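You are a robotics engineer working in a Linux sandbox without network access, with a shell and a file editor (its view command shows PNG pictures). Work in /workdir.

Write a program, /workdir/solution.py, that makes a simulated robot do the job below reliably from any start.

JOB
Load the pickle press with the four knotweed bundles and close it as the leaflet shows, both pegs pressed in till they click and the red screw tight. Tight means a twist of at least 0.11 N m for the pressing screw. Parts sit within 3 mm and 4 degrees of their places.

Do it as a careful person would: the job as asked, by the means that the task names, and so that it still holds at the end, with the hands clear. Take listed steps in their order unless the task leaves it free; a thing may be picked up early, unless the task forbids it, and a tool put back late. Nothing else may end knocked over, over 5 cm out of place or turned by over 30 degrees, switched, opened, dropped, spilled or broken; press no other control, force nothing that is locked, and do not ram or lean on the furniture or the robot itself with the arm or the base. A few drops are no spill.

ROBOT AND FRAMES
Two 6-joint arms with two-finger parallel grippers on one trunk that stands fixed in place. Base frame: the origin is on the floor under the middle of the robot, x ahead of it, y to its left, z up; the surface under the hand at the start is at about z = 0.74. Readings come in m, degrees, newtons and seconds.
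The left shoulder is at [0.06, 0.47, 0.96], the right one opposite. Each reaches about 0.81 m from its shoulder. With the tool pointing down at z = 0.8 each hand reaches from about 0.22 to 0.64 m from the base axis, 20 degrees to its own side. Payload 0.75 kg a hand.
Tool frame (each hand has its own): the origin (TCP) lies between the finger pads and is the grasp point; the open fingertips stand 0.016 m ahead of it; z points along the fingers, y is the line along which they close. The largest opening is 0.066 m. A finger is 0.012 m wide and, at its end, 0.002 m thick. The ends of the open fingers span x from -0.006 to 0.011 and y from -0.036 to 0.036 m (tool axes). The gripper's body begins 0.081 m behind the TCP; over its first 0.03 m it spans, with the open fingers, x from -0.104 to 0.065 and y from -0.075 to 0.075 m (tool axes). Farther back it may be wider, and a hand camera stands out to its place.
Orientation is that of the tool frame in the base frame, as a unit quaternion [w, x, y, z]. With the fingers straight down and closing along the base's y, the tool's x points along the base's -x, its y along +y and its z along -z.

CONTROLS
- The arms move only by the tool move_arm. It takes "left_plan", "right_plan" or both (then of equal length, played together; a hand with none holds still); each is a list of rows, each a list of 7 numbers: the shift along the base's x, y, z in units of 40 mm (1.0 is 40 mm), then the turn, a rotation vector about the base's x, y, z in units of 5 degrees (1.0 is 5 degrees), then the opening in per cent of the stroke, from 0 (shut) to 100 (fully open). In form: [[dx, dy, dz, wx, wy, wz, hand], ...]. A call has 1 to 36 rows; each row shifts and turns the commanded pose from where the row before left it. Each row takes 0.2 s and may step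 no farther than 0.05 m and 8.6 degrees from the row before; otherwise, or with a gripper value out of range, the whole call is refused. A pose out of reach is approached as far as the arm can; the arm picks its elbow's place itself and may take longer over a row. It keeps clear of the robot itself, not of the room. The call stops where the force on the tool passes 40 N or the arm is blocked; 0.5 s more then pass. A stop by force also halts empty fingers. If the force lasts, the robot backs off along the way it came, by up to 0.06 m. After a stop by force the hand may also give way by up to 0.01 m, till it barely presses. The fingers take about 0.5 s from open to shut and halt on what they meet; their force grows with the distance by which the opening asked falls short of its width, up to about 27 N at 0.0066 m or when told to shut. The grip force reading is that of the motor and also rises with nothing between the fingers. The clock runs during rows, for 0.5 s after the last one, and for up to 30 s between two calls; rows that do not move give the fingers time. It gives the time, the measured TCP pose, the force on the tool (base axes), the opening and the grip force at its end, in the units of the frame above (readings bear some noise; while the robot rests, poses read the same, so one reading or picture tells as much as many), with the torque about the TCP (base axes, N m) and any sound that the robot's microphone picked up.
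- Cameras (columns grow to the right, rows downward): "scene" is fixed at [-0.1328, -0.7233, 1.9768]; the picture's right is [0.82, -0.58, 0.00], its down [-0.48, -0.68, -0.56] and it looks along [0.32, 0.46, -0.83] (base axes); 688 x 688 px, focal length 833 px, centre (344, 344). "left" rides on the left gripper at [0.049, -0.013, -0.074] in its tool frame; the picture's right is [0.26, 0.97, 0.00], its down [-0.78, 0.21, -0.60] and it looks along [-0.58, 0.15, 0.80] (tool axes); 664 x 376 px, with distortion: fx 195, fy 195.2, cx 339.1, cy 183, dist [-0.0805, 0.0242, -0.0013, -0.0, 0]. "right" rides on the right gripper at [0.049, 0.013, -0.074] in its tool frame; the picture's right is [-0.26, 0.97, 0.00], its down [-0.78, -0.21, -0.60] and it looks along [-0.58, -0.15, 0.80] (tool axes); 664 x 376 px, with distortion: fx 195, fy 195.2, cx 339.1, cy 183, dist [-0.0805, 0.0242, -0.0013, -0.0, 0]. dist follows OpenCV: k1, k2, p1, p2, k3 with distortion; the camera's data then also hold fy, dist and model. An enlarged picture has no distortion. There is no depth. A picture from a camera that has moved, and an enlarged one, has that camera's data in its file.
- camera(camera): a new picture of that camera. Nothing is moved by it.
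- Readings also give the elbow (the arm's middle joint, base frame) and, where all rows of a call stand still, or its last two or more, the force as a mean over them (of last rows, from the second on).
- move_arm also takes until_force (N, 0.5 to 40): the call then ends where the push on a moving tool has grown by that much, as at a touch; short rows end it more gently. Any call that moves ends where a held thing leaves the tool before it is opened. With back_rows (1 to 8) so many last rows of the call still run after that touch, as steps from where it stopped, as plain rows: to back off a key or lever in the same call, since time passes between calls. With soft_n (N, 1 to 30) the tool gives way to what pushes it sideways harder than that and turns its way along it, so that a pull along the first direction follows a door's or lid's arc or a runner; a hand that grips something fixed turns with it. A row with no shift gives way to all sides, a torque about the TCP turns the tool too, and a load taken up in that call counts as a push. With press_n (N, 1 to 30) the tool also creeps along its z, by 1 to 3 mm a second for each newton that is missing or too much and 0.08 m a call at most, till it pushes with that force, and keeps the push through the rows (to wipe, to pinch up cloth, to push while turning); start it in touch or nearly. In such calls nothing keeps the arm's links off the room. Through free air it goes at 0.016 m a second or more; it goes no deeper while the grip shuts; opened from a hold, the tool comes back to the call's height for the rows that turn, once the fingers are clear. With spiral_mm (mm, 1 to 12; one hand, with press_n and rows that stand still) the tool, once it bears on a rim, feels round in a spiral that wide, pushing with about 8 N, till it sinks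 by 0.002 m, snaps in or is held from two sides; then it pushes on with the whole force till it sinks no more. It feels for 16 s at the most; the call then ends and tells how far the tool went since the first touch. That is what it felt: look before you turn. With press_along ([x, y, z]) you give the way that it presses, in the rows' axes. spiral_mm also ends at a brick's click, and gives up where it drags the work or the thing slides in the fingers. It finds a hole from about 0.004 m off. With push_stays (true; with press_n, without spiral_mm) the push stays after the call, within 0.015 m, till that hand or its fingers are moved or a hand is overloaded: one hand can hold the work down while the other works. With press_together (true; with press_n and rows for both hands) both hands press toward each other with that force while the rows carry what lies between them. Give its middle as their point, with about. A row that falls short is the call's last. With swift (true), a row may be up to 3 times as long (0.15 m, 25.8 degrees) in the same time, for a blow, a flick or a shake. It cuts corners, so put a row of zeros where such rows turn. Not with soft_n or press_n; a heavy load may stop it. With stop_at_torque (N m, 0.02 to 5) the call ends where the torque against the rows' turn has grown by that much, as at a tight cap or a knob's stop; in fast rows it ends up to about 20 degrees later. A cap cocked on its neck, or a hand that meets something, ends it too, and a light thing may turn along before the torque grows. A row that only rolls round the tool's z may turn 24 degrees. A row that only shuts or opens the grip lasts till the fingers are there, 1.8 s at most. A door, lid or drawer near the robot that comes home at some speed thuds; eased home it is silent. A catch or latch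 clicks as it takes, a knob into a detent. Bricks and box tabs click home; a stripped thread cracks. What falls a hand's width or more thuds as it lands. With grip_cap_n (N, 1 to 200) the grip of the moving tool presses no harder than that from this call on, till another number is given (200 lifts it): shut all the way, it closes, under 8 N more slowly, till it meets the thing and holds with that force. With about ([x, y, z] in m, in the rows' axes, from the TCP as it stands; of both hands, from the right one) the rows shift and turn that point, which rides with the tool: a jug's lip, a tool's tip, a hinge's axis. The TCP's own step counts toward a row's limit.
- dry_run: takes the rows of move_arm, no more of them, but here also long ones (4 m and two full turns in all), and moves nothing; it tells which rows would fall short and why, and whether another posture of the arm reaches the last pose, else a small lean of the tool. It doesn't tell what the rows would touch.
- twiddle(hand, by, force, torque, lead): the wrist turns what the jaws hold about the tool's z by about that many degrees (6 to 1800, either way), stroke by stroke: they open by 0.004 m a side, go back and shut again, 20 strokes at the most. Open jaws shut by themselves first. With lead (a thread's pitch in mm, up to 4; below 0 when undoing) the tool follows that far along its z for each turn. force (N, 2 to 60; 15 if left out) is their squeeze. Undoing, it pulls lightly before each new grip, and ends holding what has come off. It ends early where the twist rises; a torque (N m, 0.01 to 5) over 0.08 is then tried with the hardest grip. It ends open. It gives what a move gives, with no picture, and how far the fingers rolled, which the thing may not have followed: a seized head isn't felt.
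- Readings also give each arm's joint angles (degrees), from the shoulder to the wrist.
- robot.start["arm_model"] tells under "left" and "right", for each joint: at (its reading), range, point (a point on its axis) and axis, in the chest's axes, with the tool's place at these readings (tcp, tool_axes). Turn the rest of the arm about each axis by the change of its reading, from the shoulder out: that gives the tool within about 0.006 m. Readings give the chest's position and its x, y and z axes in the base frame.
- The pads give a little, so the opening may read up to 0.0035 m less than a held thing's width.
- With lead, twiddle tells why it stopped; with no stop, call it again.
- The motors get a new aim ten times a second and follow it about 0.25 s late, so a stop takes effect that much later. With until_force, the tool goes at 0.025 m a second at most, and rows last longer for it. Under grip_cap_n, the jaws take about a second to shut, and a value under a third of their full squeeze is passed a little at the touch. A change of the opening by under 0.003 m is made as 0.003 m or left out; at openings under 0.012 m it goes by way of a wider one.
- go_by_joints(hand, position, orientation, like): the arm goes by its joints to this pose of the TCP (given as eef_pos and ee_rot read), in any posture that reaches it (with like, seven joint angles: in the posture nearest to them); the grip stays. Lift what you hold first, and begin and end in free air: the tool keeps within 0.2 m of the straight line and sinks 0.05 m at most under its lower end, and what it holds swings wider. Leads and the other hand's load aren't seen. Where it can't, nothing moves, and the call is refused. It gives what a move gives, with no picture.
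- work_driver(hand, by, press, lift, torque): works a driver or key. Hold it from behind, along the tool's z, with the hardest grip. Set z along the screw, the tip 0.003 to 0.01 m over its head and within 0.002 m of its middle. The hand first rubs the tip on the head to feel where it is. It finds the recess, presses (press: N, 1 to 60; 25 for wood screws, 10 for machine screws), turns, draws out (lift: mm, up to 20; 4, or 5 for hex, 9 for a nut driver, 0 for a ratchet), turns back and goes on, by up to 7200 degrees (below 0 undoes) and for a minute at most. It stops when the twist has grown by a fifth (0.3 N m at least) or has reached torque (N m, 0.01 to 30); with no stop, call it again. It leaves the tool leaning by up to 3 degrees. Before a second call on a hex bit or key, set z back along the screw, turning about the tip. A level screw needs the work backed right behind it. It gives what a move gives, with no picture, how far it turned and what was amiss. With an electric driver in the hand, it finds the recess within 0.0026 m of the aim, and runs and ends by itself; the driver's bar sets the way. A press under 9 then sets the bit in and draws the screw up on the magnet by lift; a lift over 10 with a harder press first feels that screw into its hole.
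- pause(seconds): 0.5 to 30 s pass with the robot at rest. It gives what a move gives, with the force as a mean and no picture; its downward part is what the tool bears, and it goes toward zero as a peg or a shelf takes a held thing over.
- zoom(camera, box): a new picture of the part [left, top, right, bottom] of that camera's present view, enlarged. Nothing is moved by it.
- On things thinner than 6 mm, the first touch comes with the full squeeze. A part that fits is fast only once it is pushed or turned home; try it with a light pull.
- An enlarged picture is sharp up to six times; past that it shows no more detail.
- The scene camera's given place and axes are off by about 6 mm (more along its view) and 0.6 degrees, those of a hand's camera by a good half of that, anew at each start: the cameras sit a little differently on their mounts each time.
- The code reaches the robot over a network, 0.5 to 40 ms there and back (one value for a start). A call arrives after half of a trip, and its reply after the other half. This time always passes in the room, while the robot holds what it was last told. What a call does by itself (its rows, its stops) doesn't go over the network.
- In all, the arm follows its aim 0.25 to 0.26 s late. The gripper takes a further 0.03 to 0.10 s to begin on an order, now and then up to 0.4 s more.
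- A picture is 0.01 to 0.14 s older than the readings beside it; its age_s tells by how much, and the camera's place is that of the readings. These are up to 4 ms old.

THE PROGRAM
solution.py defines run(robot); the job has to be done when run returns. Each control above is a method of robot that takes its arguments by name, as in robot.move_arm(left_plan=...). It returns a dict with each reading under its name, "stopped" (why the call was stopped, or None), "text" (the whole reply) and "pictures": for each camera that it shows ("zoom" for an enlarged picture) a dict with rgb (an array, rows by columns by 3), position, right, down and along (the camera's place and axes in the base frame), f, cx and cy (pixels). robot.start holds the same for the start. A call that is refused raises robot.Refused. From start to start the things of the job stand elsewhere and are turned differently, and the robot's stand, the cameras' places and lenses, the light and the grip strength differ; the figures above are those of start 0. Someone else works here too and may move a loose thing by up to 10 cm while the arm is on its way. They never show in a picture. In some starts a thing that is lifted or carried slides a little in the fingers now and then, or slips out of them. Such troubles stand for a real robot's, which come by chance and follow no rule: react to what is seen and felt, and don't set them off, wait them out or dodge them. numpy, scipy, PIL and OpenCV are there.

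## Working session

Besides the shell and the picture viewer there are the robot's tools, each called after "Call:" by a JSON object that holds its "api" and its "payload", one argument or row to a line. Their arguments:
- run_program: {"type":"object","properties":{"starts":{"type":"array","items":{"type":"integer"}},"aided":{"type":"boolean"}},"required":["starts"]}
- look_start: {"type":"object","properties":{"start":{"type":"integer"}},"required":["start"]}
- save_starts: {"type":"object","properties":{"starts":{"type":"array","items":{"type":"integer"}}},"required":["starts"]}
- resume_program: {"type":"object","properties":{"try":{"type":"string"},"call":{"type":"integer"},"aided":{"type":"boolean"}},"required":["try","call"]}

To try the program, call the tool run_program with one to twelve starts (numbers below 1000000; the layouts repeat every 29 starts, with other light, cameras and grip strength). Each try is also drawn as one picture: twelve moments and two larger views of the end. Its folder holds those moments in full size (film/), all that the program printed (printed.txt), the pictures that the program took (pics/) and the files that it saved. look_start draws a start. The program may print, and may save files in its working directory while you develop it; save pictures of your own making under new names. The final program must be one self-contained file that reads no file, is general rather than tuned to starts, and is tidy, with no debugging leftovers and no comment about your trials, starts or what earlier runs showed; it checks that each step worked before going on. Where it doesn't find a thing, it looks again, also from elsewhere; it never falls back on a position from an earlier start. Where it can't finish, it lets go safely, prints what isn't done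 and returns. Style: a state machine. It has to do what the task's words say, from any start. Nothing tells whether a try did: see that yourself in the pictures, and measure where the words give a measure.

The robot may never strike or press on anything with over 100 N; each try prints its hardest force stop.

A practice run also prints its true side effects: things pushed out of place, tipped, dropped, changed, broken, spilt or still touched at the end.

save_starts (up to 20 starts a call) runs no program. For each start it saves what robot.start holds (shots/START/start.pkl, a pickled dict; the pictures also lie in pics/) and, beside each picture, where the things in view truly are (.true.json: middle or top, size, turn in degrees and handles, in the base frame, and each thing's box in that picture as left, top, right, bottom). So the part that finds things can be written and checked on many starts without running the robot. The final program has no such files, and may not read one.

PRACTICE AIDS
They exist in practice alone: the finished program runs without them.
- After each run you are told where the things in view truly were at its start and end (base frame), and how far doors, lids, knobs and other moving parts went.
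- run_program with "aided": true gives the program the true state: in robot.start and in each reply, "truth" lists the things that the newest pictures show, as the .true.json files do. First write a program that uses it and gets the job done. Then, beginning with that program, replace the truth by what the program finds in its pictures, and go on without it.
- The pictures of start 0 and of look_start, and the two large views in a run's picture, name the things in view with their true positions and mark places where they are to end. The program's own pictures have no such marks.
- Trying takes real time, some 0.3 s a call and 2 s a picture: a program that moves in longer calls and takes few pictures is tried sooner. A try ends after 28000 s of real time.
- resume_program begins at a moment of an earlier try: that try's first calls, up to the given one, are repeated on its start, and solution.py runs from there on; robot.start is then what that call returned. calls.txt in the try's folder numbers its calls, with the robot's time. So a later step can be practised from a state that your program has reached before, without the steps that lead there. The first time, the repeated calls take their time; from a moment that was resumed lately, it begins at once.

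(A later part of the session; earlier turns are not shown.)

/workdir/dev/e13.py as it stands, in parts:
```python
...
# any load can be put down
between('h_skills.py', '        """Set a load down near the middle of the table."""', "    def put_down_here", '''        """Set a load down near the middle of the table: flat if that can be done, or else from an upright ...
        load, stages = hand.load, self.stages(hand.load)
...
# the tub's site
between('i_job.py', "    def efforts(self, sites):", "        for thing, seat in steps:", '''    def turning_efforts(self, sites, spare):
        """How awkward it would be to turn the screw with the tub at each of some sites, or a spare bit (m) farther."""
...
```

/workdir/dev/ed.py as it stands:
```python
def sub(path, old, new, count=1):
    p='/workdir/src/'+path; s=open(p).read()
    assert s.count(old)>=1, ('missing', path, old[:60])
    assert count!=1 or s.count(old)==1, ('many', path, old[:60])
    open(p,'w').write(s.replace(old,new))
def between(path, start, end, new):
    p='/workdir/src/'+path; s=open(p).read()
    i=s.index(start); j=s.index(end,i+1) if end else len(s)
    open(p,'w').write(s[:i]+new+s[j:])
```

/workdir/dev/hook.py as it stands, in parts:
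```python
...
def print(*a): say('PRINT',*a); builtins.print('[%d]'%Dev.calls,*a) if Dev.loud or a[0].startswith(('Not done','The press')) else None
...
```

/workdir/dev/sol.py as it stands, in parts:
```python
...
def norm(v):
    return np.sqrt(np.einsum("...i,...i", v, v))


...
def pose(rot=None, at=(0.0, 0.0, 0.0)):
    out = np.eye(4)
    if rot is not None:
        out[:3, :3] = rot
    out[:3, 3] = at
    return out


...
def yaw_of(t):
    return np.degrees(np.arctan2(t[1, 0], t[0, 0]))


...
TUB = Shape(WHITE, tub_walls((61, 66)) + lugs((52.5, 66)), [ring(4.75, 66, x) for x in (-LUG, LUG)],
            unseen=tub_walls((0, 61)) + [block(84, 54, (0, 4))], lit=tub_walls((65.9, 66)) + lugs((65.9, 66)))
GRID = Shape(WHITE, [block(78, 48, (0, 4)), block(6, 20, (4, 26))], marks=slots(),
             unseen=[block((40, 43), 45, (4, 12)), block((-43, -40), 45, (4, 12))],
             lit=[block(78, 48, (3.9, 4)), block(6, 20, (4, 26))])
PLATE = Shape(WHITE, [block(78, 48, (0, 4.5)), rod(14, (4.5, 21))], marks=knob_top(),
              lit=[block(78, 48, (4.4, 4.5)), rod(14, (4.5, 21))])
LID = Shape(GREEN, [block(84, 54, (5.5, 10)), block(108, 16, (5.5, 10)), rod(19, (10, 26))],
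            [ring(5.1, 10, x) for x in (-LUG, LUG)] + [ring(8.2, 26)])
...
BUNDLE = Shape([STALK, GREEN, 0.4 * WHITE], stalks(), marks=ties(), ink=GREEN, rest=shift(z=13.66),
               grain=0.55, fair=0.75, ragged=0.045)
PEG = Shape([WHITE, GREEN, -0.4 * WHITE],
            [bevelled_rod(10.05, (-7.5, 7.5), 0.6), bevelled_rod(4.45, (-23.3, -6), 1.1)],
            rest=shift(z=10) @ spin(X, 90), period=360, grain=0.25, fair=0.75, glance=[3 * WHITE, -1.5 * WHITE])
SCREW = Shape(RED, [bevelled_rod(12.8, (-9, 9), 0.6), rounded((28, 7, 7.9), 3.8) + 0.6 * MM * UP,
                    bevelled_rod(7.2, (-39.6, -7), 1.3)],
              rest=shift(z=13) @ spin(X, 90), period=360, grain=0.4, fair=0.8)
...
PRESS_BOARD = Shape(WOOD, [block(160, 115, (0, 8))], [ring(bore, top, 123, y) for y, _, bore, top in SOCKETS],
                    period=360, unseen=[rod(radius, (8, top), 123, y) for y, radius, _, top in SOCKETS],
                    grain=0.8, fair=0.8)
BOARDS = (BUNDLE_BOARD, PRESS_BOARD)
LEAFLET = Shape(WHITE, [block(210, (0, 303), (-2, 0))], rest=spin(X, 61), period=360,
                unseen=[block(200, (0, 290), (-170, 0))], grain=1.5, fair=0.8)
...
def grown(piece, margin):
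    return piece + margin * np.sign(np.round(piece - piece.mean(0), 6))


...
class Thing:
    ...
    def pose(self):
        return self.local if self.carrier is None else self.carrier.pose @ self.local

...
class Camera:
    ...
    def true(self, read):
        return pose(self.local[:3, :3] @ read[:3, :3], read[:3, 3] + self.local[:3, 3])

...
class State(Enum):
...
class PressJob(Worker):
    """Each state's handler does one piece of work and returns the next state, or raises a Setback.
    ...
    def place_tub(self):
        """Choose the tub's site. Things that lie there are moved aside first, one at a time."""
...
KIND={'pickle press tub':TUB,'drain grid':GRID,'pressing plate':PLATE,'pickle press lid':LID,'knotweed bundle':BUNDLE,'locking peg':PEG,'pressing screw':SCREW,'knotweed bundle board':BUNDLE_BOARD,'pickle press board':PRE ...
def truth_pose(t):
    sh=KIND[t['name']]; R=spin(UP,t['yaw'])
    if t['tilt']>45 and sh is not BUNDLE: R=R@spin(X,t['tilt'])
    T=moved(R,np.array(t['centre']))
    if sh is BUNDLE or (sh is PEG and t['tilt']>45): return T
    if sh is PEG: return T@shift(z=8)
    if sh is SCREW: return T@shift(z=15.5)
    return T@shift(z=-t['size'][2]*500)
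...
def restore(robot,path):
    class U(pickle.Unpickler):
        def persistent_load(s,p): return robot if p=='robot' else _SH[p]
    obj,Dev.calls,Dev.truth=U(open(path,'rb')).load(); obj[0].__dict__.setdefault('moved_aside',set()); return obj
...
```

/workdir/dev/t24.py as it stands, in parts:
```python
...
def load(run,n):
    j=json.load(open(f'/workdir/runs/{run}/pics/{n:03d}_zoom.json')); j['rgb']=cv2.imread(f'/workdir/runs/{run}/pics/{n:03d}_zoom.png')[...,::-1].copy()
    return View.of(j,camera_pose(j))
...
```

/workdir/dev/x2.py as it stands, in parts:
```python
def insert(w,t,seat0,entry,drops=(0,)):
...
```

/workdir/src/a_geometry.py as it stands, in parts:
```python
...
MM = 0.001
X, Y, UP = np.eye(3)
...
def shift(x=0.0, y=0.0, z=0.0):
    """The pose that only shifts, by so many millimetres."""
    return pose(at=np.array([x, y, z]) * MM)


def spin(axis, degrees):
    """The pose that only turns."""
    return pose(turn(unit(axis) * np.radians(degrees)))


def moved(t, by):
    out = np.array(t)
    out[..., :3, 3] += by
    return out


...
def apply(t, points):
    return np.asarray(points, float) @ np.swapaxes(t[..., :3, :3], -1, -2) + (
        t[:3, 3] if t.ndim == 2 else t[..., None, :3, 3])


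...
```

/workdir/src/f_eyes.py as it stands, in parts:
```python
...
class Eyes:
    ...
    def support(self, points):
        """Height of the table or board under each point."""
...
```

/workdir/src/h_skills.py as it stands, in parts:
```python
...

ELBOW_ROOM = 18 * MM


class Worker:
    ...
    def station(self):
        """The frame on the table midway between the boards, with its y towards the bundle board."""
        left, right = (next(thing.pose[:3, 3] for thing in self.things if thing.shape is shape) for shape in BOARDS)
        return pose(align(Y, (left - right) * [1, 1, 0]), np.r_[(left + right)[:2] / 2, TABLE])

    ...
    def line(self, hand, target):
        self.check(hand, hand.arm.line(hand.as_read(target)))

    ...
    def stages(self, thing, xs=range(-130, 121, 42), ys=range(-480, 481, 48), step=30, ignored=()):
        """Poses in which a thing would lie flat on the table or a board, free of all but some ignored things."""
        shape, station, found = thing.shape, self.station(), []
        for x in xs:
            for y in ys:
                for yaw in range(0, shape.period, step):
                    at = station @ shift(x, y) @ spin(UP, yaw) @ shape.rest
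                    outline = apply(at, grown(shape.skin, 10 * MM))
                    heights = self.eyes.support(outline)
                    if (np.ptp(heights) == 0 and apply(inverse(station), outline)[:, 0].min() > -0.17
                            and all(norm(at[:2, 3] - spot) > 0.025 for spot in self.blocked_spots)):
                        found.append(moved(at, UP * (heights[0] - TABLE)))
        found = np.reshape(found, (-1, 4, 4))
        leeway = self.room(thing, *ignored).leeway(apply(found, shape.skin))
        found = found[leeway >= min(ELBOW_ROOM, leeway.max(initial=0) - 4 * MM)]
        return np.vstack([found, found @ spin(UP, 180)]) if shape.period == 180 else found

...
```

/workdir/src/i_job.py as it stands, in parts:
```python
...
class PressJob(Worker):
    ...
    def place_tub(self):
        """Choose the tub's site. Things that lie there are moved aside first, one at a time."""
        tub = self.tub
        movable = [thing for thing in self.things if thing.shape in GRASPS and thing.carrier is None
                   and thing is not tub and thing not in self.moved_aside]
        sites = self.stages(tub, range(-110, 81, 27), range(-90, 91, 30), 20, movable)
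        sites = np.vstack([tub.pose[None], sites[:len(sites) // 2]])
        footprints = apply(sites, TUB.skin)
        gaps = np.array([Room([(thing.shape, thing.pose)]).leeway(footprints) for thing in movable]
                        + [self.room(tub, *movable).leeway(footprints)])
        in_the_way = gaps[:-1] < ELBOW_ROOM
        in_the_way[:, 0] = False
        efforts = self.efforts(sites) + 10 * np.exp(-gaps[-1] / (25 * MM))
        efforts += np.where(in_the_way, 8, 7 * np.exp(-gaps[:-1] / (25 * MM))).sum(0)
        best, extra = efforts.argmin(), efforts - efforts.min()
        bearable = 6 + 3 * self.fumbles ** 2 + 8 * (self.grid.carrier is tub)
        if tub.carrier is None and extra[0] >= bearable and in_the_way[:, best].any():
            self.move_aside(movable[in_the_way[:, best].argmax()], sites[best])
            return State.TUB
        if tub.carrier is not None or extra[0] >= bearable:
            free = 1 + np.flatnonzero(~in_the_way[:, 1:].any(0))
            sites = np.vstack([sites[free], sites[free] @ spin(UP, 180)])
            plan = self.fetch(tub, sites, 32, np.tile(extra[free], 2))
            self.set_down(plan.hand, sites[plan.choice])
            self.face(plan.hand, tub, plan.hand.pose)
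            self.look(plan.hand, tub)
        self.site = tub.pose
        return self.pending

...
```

View /workdir/dev/m.png

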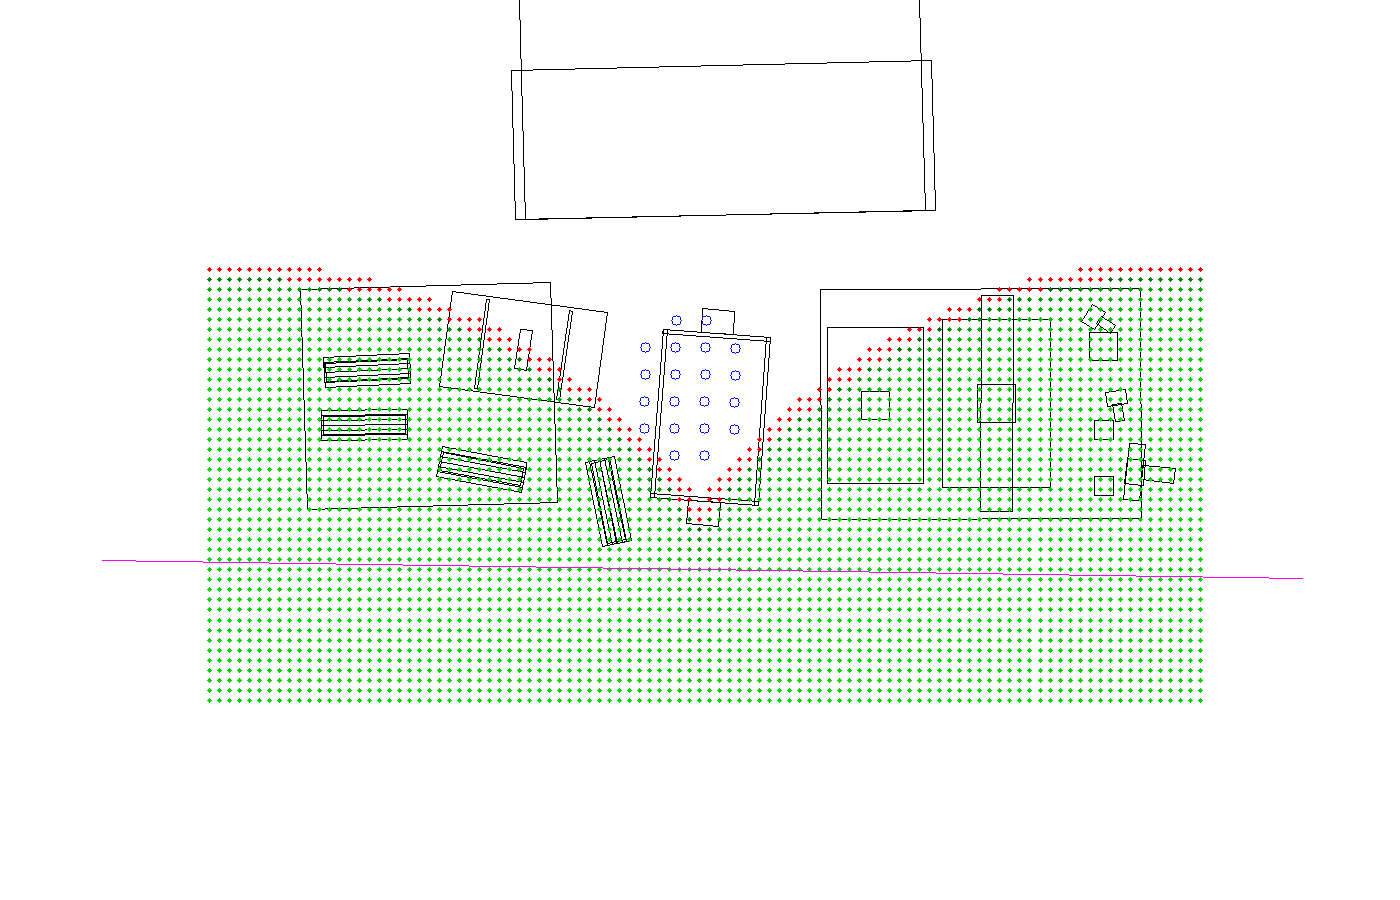

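View /workdir/shots/19/pics/000_scene.png

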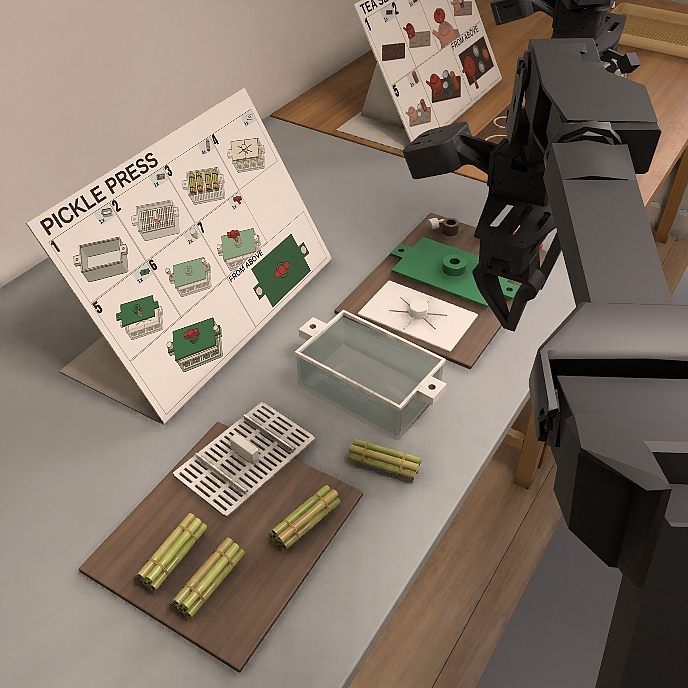

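```bash
cd /workdir; python3 - <<'EOF'
import json,glob,numpy as np
for s in range(29):
    T={}
    for f in glob.glob(f'shots/{s}/pics/*.true.json'):
        j=json.load(open(f))
        j=j if isinstance(j,list) else j.get('things',j)
        for t in j: T[t['name']]=t
    try:
        a,b=np.array(T['knotweed bundle board']['centre']),np.array(T['pickle press board']['centre'])
        t=T['pickle press tub']
        print(s,((a+b)/2)[:2].round(3),'sep %.3f'%np.linalg.norm(a-b),'yaw %.0f'%(np.degrees(np.arctan2(*(a-b)[1::-1]))-90),'tub',t['centre'][:2],t['yaw'])
    except KeyError as e: print(s,'missing',e)
EOF
cat src/b_shapes.py | sed -n 1,202p
```

```text
0 [ 0.402 -0.01 ] sep 0.576 yaw -2 tub [0.45, 0.019] -97.0
1 [ 0.401 -0.004] sep 0.579 yaw 2 tub [0.404, -0.026] -180.0
2 [0.392 0.107] sep 0.545 yaw -3 tub [0.407, 0.12] -167.0
3 [0.47  0.145] sep 0.566 yaw 2 tub [0.464, 0.107] 6.0
4 [0.388 0.048] sep 0.561 yaw -1 tub [0.409, 0.067] -143.0
5 [0.471 0.05 ] sep 0.568 yaw -2 tub [0.488, 0.009] -4.0
6 [0.45  0.047] sep 0.562 yaw -2 tub [0.486, 0.07] -89.0
7 [0.449 0.054] sep 0.550 yaw -2 tub [0.451, 0.046] -12.0
8 [0.506 0.013] sep 0.531 yaw -1 tub [0.483, 0.029] -10.0
9 [0.456 0.043] sep 0.570 yaw -1 tub [0.477, 0.073] -179.0
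10 [0.44  0.006] sep 0.548 yaw -5 tub [0.458, -0.007] -175.0
11 [0.476 0.147] sep 0.562 yaw -0 tub [0.508, 0.165] -96.0
12 [0.406 0.095] sep 0.566 yaw 2 tub [0.42, 0.105] -92.0
13 [ 0.403 -0.007] sep 0.571 yaw -1 tub [0.42, -0.047] 2.0
14 [0.361 0.045] sep 0.567 yaw 0 tub [0.365, 0.089] -149.0
15 [ 0.41  -0.058] sep 0.571 yaw 0 tub [0.385, -0.036] 117.0
16 [0.456 0.043] sep 0.572 yaw 1 tub [0.472, 0.083] 1.0
17 [0.492 0.096] sep 0.564 yaw -4 tub [0.509, 0.115] 34.0
18 [ 0.395 -0.01 ] sep 0.578 yaw -3 tub [0.389, -0.025] 13.0
19 [0.499 0.003] sep 0.551 yaw -1 tub [0.482, -0.003] 176.0
20 [0.41  0.098] sep 0.561 yaw -0 tub [0.428, 0.071] -170.0
21 [0.46  0.044] sep 0.574 yaw 0 tub [0.485, 0.041] 144.0
22 [0.452 0.044] sep 0.569 yaw -2 tub [0.464, 0.025] 17.0
23 [0.452 0.056] sep 0.544 yaw -2 tub [0.434, 0.076] 32.0
24 [0.454 0.037] sep 0.582 yaw -1 tub [0.513, 0.064] 98.0
25 [0.4   0.095] sep 0.566 yaw -2 tub [0.4, 0.111] -58.0
26 [0.402 0.092] sep 0.572 yaw -3 tub [0.403, 0.098] 1.0
27 [0.392 0.097] sep 0.563 yaw -4 tub [0.419, 0.112] -95.0
28 [0.468 0.043] sep 0.572 yaw -2 tub [0.472, 0.084] 177.0


# ---------------------------------------------------------------- shapes (sizes in mm)

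TABLE = 0.74
BOARD_TOP = TABLE + 8 * MM
WHITE, GREEN, RED, STALK, WOOD = np.array(
    [(1 / 3, 1 / 3, 1 / 3), (-1, 1, 0), (0.5, -0.5, 0), (0.1, 0.7, -0.8), (0.7, -0.5, -0.7)])


def block(x, y, z):
    """Corners of a box. A single number stands for the range from minus to plus that."""
    x, y, z = [(-side, side) if np.isscalar(side) else side for side in (x, y, z)]
    return np.array([[a, b, c] for a in x for b in y for c in z]) * MM


def ring(radius, z, x=0.0, y=0.0, corners=36):
    angle = np.arange(corners) * 2 * np.pi / corners
    return np.column_stack([x + radius * np.cos(angle), y + radius * np.sin(angle),
                            np.full(corners, z)]) * MM


def rod(radius, z, x=0.0, y=0.0, corners=36):
    return np.vstack([ring(radius, end, x, y, corners) for end in z])


def bevelled_rod(radius, z, bevel):
    return np.vstack([rod(radius - bevel, z), rod(radius, (z[0] + bevel, z[1] - bevel))])


def rounded(halves, radius):
    """A box with rounded edges."""
    ways = unit([way for way in np.ndindex(3, 3, 3) if any(way)])
    octant = np.subtract(halves, radius) + radius * ways
    return np.vstack([octant * signs for signs in block(1, 1, 1)])


def lattice(piece, spacing):
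    """Points on the surface of a piece with eight corners in the order that block gives them."""
    corners = piece.reshape(2, 2, 2, 3)
    counts = [int(norm(np.diff(corners, axis=axis)).max() / spacing) + 2 for axis in range(3)]
    shares = np.stack(np.meshgrid(*[np.linspace(0, 1, count) for count in counts]), -1).reshape(-1, 3)
    shares = shares[((shares == 0) | (shares == 1)).any(1)]
    weights = np.stack([1 - shares, shares], 1)
    return np.einsum("ni,nj,nk,ijkd->nd", weights[..., 0], weights[..., 1], weights[..., 2], corners)


class Shape:
    """What a kind of thing looks like and what room it takes.

    tones: weights of the log colours in which it stands out from its surroundings
    glance: the tones by which it is first sought, if not just the first of these
    solids: convex pieces whose union gives its outline; holes: dark rings on its upper faces
    marks: further edges on it, each as a point, a way along it and the way it faces; ink: the tone that falls there
    rest: its pose when it lies on a surface at height 0; period: yaw after which it looks the same
    unseen: pieces that take room but show no outline; grain: the finest detail worth a pixel
    lit: the pieces that show instead where only the upper faces catch the light
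    fair: the share of its outline that lies on edges in a fair picture
    ragged: by what share one of its kind may look bigger or smaller than another
    """

    def __init__(self, tones, solids, holes=(), marks=np.zeros((0, 3, 3)), ink=WHITE, rest=np.eye(4), period=180,
                 unseen=(), grain=0.2, lit=None, fair=0.88, glance=None, ragged=0.0):
        self.tones, self.solids, self.holes, self.marks, self.ink = np.atleast_2d(tones), solids, holes, marks, ink
        self.glance = self.tones[:1] if glance is None else glance
        self.guises = [self] if lit is None else [Shape(tones, lit, holes, marks), self]
        self.rest, self.period, self.grain, self.fair, self.ragged = rest, period, grain * MM, fair, ragged
        self.boxes = np.array([[piece.min(0), piece.max(0)] for piece in [*solids, *unseen]])
        self.opaque = self.boxes[:len(solids)]
        self.points = np.vstack(solids)
        self.radius = norm(self.points).max()
        self.bounds = block(*np.array([self.points.min(0), self.points.max(0)]).T / MM)

    @cached_property
    def blocks(self):
        return [block(*box.T / MM) for box in self.boxes]

    @cached_property
    def skin(self):
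        """Points all over the room that it takes."""
        return np.vstack([lattice(piece, 15 * MM) for piece in self.blocks])

    @cached_property
    def brims(self):
        """Close-set points along the upper edges of its pieces."""
        return np.vstack([np.linspace(piece[a], piece[b], int(norm(piece[a] - piece[b]) / (3 * MM)) + 2)
                          for piece in self.blocks for a, b in ((1, 3), (3, 7), (7, 5), (5, 1))])


LUG = 96


def tub_walls(z):
    return [block(84, (50, 54), z), block(84, (-54, -50), z),
            block((80, 84), 54, z), block((-84, -80), 54, z)]


def lugs(z):
    return [block((84, 108), 16, z), block((-108, -84), 16, z)]


def stalks():
    """Six stalks in a hexagon round a core, lying along y."""
    outer = [rod(4.93, (-43, 43), 10 * np.cos(a), 10 * np.sin(a), 12) for a in np.radians(range(0, 360, 60))]
    return [apply(spin(X, 90), piece) for piece in outer + [rod(9, (-41, 41), corners=6)]]


def ties():
    """Both edges of the two strings round a bundle."""
    faces = [turn(np.radians(degrees) * Y) for degrees in range(0, 360, 60)]
    return np.array([np.array([np.array([x, y + 1.5 * side, 14.2]) * MM, side * X, UP]) @ face
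                     for face in faces for y in (-24, 24) for side in (-1, 1) for x in (-5.4, -1.8, 1.8, 5.4)])


def slots():
    """The edges of the grid's slots. Each counts only from the side from which it hides the wall under it."""
    marks = []
    for x in (np.arange(-9, 9) + 0.5) * 8.39:
        for y, half in [(-30.5, 11.5), (30.5, 11.5)] + [(0, 13)] * int(abs(x) > 15):
            spots = [(side * X, (1.7 * side, along)) for side in (-1, 1) for along in (-5, 5)]
            spots += [(side * Y, (0, half * side)) for side in (-1, 1)]
            marks += [(np.r_[x + dx, y + dy, 4] * MM, np.cross(out, UP), unit(out + 0.45 * UP))
                      for out, (dx, dy) in spots if abs(abs(x) - 41.5) > 6]
    return np.array(marks)


def knob_top():
    return np.array([(point, unit(np.cross(UP, point)), UP) for point in ring(14, 21, corners=20)])


TUB = Shape(WHITE, tub_walls((61, 66)) + lugs((52.5, 66)), [ring(4.75, 66, x) for x in (-LUG, LUG)],
            unseen=tub_walls((0, 61)) + [block(84, 54, (0, 4))], lit=tub_walls((65.9, 66)) + lugs((65.9, 66)))
GRID = Shape(WHITE, [block(78, 48, (0, 4)), block(6, 20, (4, 26))], marks=slots(),
             unseen=[block((40, 43), 45, (4, 12)), block((-43, -40), 45, (4, 12))],
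             lit=[block(78, 48, (3.9, 4)), block(6, 20, (4, 26))])
PLATE = Shape(WHITE, [block(78, 48, (0, 4.5)), rod(14, (4.5, 21))], marks=knob_top(),
              lit=[block(78, 48, (4.4, 4.5)), rod(14, (4.5, 21))])
LID = Shape(GREEN, [block(84, 54, (5.5, 10)), block(108, 16, (5.5, 10)), rod(19, (10, 26))],
            [ring(5.1, 10, x) for x in (-LUG, LUG)] + [ring(8.2, 26)])
LID_SEAT = shift(z=60.5)
LIDDED_TUB = Shape(GREEN, [apply(LID_SEAT, piece) for piece in LID.solids],
                   [apply(LID_SEAT, hole) for hole in LID.holes], unseen=[block(84, 54, (0, 66))] + lugs((52.5, 66)))
BUNDLE = Shape([STALK, GREEN, 0.4 * WHITE], stalks(), marks=ties(), ink=GREEN, rest=shift(z=13.66),
               grain=0.55, fair=0.75, ragged=0.045)
PEG = Shape([WHITE, GREEN, -0.4 * WHITE],
            [bevelled_rod(10.05, (-7.5, 7.5), 0.6), bevelled_rod(4.45, (-23.3, -6), 1.1)],
            rest=shift(z=10) @ spin(X, 90), period=360, grain=0.25, fair=0.75, glance=[3 * WHITE, -1.5 * WHITE])
SCREW = Shape(RED, [bevelled_rod(12.8, (-9, 9), 0.6), rounded((28, 7, 7.9), 3.8) + 0.6 * MM * UP,
                    bevelled_rod(7.2, (-39.6, -7), 1.3)],
              rest=shift(z=13) @ spin(X, 90), period=360, grain=0.4, fair=0.8)
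BUNDLE_BOARD = Shape(WOOD, [block(125, 110, (0, 8))], grain=0.8, fair=0.8)
SOCKETS = ((-82, 9.5, 4.8, 23), (-26, 9.5, 4.8, 23), (57, 14, 8.3, 28))
PRESS_BOARD = Shape(WOOD, [block(160, 115, (0, 8))], [ring(bore, top, 123, y) for y, _, bore, top in SOCKETS],
                    period=360, unseen=[rod(radius, (8, top), 123, y) for y, radius, _, top in SOCKETS],
                    grain=0.8, fair=0.8)
BOARDS = (BUNDLE_BOARD, PRESS_BOARD)
LEAFLET = Shape(WHITE, [block(210, (0, 303), (-2, 0))], rest=spin(X, 61), period=360,
                unseen=[block(200, (0, 290), (-170, 0))], grain=1.5, fair=0.8)
ROBOT_BODY = Shape(WHITE, [block((-400, 178), 650, (700, 820))]
                   + [block((-40, 160), (y - 100, y + 100), (820, 1030)) for y in (-470, 470)])
LIMB = Shape(-WHITE, [block((-40, 340), 42, 42)])
NEXT_TABLE = Shape(WHITE, [block((-200, 500), (-1200, -645), (0, 280))])


def fingers(width, backs=(0, 64), margin=0.0):
    """The two fingers in the tool frame at an opening (m), between two distances from their tips."""
    pieces = []
    for side in (1, -1):
        corners = []
        for back in (backs[0] - margin, backs[1]):
            inner = width / 2 / MM
            for x in (-2.1 - 0.32 * back - margin, 7.7 + 0.218 * back + margin):
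                for y in (inner + 0.083 * back - margin, inner + 1.64 + 0.4 * back + margin):
                    corners.append([x, side * y, 16 - back])
        pieces.append(np.array(corners) * MM)
    return pieces


def finger_distance(points, width):
    """Distance from points in the tool frame to the fingers at an opening, or a little less."""
    x, side, back = points[..., 0], abs(points[..., 1]) - width / 2, 16 * MM - points[..., 2]
    return np.max([(side - 1.64 * MM - 0.4 * back) / 1.08, 0.083 * back - side, x - 7.7 * MM - 0.218 * back,
                   -x - 2.1 * MM - 0.32 * back, -back, back - 64 * MM], axis=0)


def finger_roots(width):
    inner = width / 2 / MM
    return [block(27, (side * (inner + 1), side * (inner + 25)), (-85, -47)) for side in (1, -1)]


HAND_BODY = [block(24, 75, (-125, -81)), block((-104, 65), 30, (-111, -81)),
             block((-135, 65), 36, (-160, -111)), block(45, 45, (-230, -160))]


@lru_cache(maxsize=64)
def hand_shape(width):
    stretches = [fingers(width, backs) for backs in ((0, 12), (12, 28), (28, 46), (46, 64))]
    return Shape(-WHITE, HAND_BODY + finger_roots(width) + sum(stretches, []))


def grown(piece, margin):
    return piece + margin * np.sign(np.round(piece - piece.mean(0), 6))
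```

```bash
cd /workdir/dev; cat > e14.py <<'EOF'
from ed import *
between('h_skills.py','        shape, station, found = thing.shape, self.station(), []','        found = np.reshape(found, (-1, 4, 4))','''        shape, station, found = thing.shape, self.station(), []
        foot = apply(shape.rest, grown(shape.skin, 10 * MM))
        foot = foot[foot[:, 2] < 20 * MM]
        for x, y, yaw in product(xs, ys, range(0, shape.period, step)):
            at = shift(x, y) @ spin(UP, yaw)
            heights = self.eyes.support(apply(station @ at, foot))
            if (np.ptp(heights) == 0 and apply(at, foot)[:, 0].min() > TABLE_FRONT
                    and all(norm((station @ at)[:2, 3] - spot) > 0.025 for spot in self.blocked_spots)):
                found.append(moved(station @ at @ shape.rest, UP * (heights[0] - TABLE)))
''')
sub('h_skills.py','ELBOW_ROOM = 18 * MM\n','ELBOW_ROOM = 18 * MM\nTABLE_FRONT = -170 * MM\n')
sub('i_job.py','range(-110, 81, 27), range(-90, 91, 30), 20, movable','range(-104, 81, 26), range(-90, 91, 30), 18, movable')
EOF
cat ed.py; sed -n 1,30p ../src/a_geometry.py
```

```text
def sub(path, old, new, count=1):
    p='/workdir/src/'+path; s=open(p).read()
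    assert s.count(old)>=1, ('missing', path, old[:60])
    assert count!=1 or s.count(old)==1, ('many', path, old[:60])
    open(p,'w').write(s.replace(old,new))
def between(path, start, end, new):
    p='/workdir/src/'+path; s=open(p).read()
    i=s.index(start); j=s.index(end,i+1) if end else len(s)
    open(p,'w').write(s[:i]+new+s[j:])
from contextlib import suppress
from copy import copy
from enum import Enum
from functools import cached_property, lru_cache

import cv2
import numpy as np
from scipy.spatial.transform import Rotation

MM = 0.001
X, Y, UP = np.eye(3)


# ---------------------------------------------------------------- poses

def norm(v):
    return np.sqrt(np.einsum("...i,...i", v, v))


def unit(v):
    v = np.asarray(v, float)
    return v / np.maximum(norm(v), 1e-12)[..., None]


def turn(vector):
    """Rotation matrix of a rotation vector in radians."""
    return cv2.Rodrigues(np.asarray(vector, float).reshape(3, 1))[0]


def turn_vector(rot):
```

```bash
cd /workdir/dev; cp -r ../src src_v7; cat >> e14.py <<'EOF'
sub('a_geometry.py','from functools import cached_property, lru_cache\n','from functools import cached_property, lru_cache\nfrom itertools import product\n')
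EOF
python3 e14.py; cd ..; python3 dev/build.py; cat > dev/t32.py <<'EOF'
import sys; sys.path.insert(0,'/workdir/dev'); import os; os.chdir('/tmp')
from sol import *
from builtins import print
import glob,time,json
class Stop(Exception): pass
def fake_aside(s,t,site): print('   aside',t.name,t.pose[:2,3].round(2),'site',site[:2,3].round(3),yaw_of(site).round()); raise Stop
def fake_fetch(s,t,sites,lift,sur): b=sites[np.argmin(sur)]; print('   move to',b[:2,3].round(3),yaw_of(b).round(),'extra %.1f'%np.min(sur)); raise Stop
_e=PressJob.efforts
def eff(s,sites): r=_e(s,sites); print('  now',sites[0][:2,3].round(3),yaw_of(sites[0]).round(),'%.0f best %.0f n %d'%(r[0],r.min(),len(r)),end=''); return r
PressJob.move_aside=fake_aside; PressJob.fetch=fake_fetch; PressJob.efforts=eff
def from_truth(s):
    job,_=restore(None,'/workdir/runs/057_start19/ck_TUB_44.pkl')
    T={}
    for f in glob.glob(f'/workdir/shots/{s}/pics/*.true.json'):
        j=json.load(open(f)); j=j if isinstance(j,list) else j.get('things',j)
        for t in j:
            if t['name'] in KIND: T.setdefault(KIND[t['name']],{})[tuple(t['centre'])]=t
    for sh in (TUB,GRID,PLATE,LID,BUNDLE,PEG,SCREW,*BOARDS):
        ts=list(T.get(sh,{}).values())
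        for th,t in zip([x for x in job.things if x.shape is sh],ts+ts):
            th.local=truth_pose(t)
            if sh is PRESS_BOARD and th.local[1,0]>0: th.local=th.local@spin(UP,180)
    l=[x for x in job.things if x.shape is LEAFLET][0]; l.local=moved(l.local,job.station()[:3,3]-[.5,0,.74])
    for h in job.hands: h.local=np.eye(4)
    return job
if __name__=='__main__':
  for s in map(int,sys.argv[1:]):
    job=from_truth(s); job.pending=State.GRID; t0=time.time(); print(s,end='')
    try: job.place_tub(); print('   stays')
    except Stop: pass
  print(time.time()-t0)
EOF
nproc; for g in "0 1 2 3 4 5 6 7" "8 9 10 11 12 13 14" "15 16 17 18 19 20 21" "22 23 24 25 26 27 28"; do python3 dev/t32.py $g > /tmp/t32_${g%% *}.txt 2>&1 & done; wait; cat /tmp/t32_0.txt /tmp/t32_8.txt /tmp/t32_15.txt /tmp/t32_22.txt
```

```text
2
0  now [0.45 0.02] -97.0 251 best 40 n 165   move to [0.35 0.05] -2.0 extra 0.0
1  now [ 0.4  -0.03] -180.0 60 best 37 n 171   aside grid [0.38 0.15] site [0.29 0.05] 92.0
2  now [0.41 0.12] -167.0 48 best 44 n 115   stays
3  now [0.46 0.11] 6.0 51 best 42 n 158   move to [0.42 0.11] 164.0 extra 0.0
4  now [0.41 0.07] -143.0 57 best 47 n 154   move to [0.34 0.08] -1.0 extra 0.0
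5  now [0.49 0.01] -4.0 266 best 40 n 150   aside grid [0.45 0.19] site [0.42 0.08] 160.0
6  now [0.49 0.07] -89.0 263 best 51 n 147   move to [0.35 0.08] 88.0 extra 0.0
7  now [0.45 0.05] -12.0 253 best 45 n 131   move to [0.4  0.09] 160.0 extra 0.0
3.383385419845581
8  now [0.48 0.03] -10.0 266 best 55 n 86   move to [0.4  0.04] 89.0 extra 0.0
9  now [0.48 0.07] -179.0 249 best 39 n 165   move to [0.35 0.07] 89.0 extra 0.0
10  now [ 0.46 -0.01] -175.0 256 best 40 n 116   move to [0.39 0.07] -5.0 extra 0.0
11  now [0.51 0.17] -96.0 65 best 49 n 154   move to [0.37 0.15] 90.0 extra 0.0
12  now [0.42 0.1 ] -92.0 47 best 37 n 150   move to [0.35 0.09] 2.0 extra 0.0
13  now [ 0.42 -0.05] 2.0 59 best 35 n 160   move to [0.3  0.06] 89.0 extra 0.0
14  now [0.36 0.09] -149.0 45 best 37 n 158   move to [0.34 0.07] 0.0 extra 0.0
7.924801349639893
15  now [ 0.39 -0.04] 117.0 54 best 38 n 171   move to [0.36 0.03] 0.0 extra 0.0
16  now [0.47 0.08] 1.0 252 best 40 n 171   move to [0.4  0.07] 145.0 extra 0.0
17  now [0.51 0.12] 34.0 270 best 52 n 143   move to [0.44 0.1 ] 158.0 extra 0.0
18  now [ 0.39 -0.03] 13.0 51 best 37 n 172   move to [0.35 0.05] -3.0 extra 0.0
19  now [ 0.48 -0.  ] 176.0 268 best 43 n 132   aside bundle [0.4 0.1] site [0.4  0.03] 89.0
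20  now [0.43 0.07] -170.0 51 best 40 n 154   move to [0.36 0.07] -0.0 extra 0.0
21  now [0.48 0.04] 144.0 280 best 42 n 171   move to [0.41 0.07] 162.0 extra 0.0
6.356405258178711
22  now [0.46 0.03] 17.0 255 best 42 n 161   move to [0.4  0.07] -2.0 extra 0.0
23  now [0.43 0.08] 32.0 51 best 42 n 115   move to [0.4  0.09] -2.0 extra 0.0
24  now [0.51 0.06] 98.0 270 best 47 n 173   aside bundle [0.34 0.1 ] site [0.4  0.07] 161.0
25  now [0.4  0.11] -58.0 37 best 32 n 158   stays
26  now [0.4 0.1] 1.0 45 best 40 n 163   stays
27  now [0.42 0.11] -95.0 43 best 38 n 144   move to [0.34 0.1 ] -4.0 extra 0.0
28  now [0.47 0.08] 177.0 254 best 43 n 165   move to [0.36 0.05] 88.0 extra 0.0
7.275743722915649
```

```bash
cd /workdir; cat > dev/t33.py <<'EOF'
import json,glob,numpy as np,cv2
ims=[]
for s in (1,6,8,13,19,28):
    T={}
    for f in glob.glob(f'shots/{s}/pics/*.true.json'):
        j=json.load(open(f)); j=j if isinstance(j,list) else j.get('things',j)
        for t in j: T[t['name']]=t
    a,b=np.array(T['knotweed bundle board']['centre']),np.array(T['pickle press board']['centre'])
    m=(a+b)/2; m[2]=.74; y=(a-b)*[1,1,0]; y/=np.linalg.norm(y); x=np.cross(y,[0,0,1])
    c=json.load(open(f'shots/{s}/pics/000_scene.json')); im=cv2.imread(f'shots/{s}/pics/000_scene.png')
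    def px(p):
        d=p-np.array(c['position']); z=d@c['along']; return (int(c['cx']+c['f']*(d@c['right'])/z),int(c['cy']+c['f']*(d@c['down'])/z))
    cv2.line(im,px(m-.17*x-.4*y),px(m-.17*x+.4*y),(255,0,255),1)
    ims.append(im)
cv2.imwrite('dev/m.png',cv2.resize(np.vstack([np.hstack(ims[:3]),np.hstack(ims[3:])]),None,fx=.8,fy=.8,interpolation=cv2.INTER_AREA))
EOF
python3 dev/t33.py
```

```text
(no output)
```

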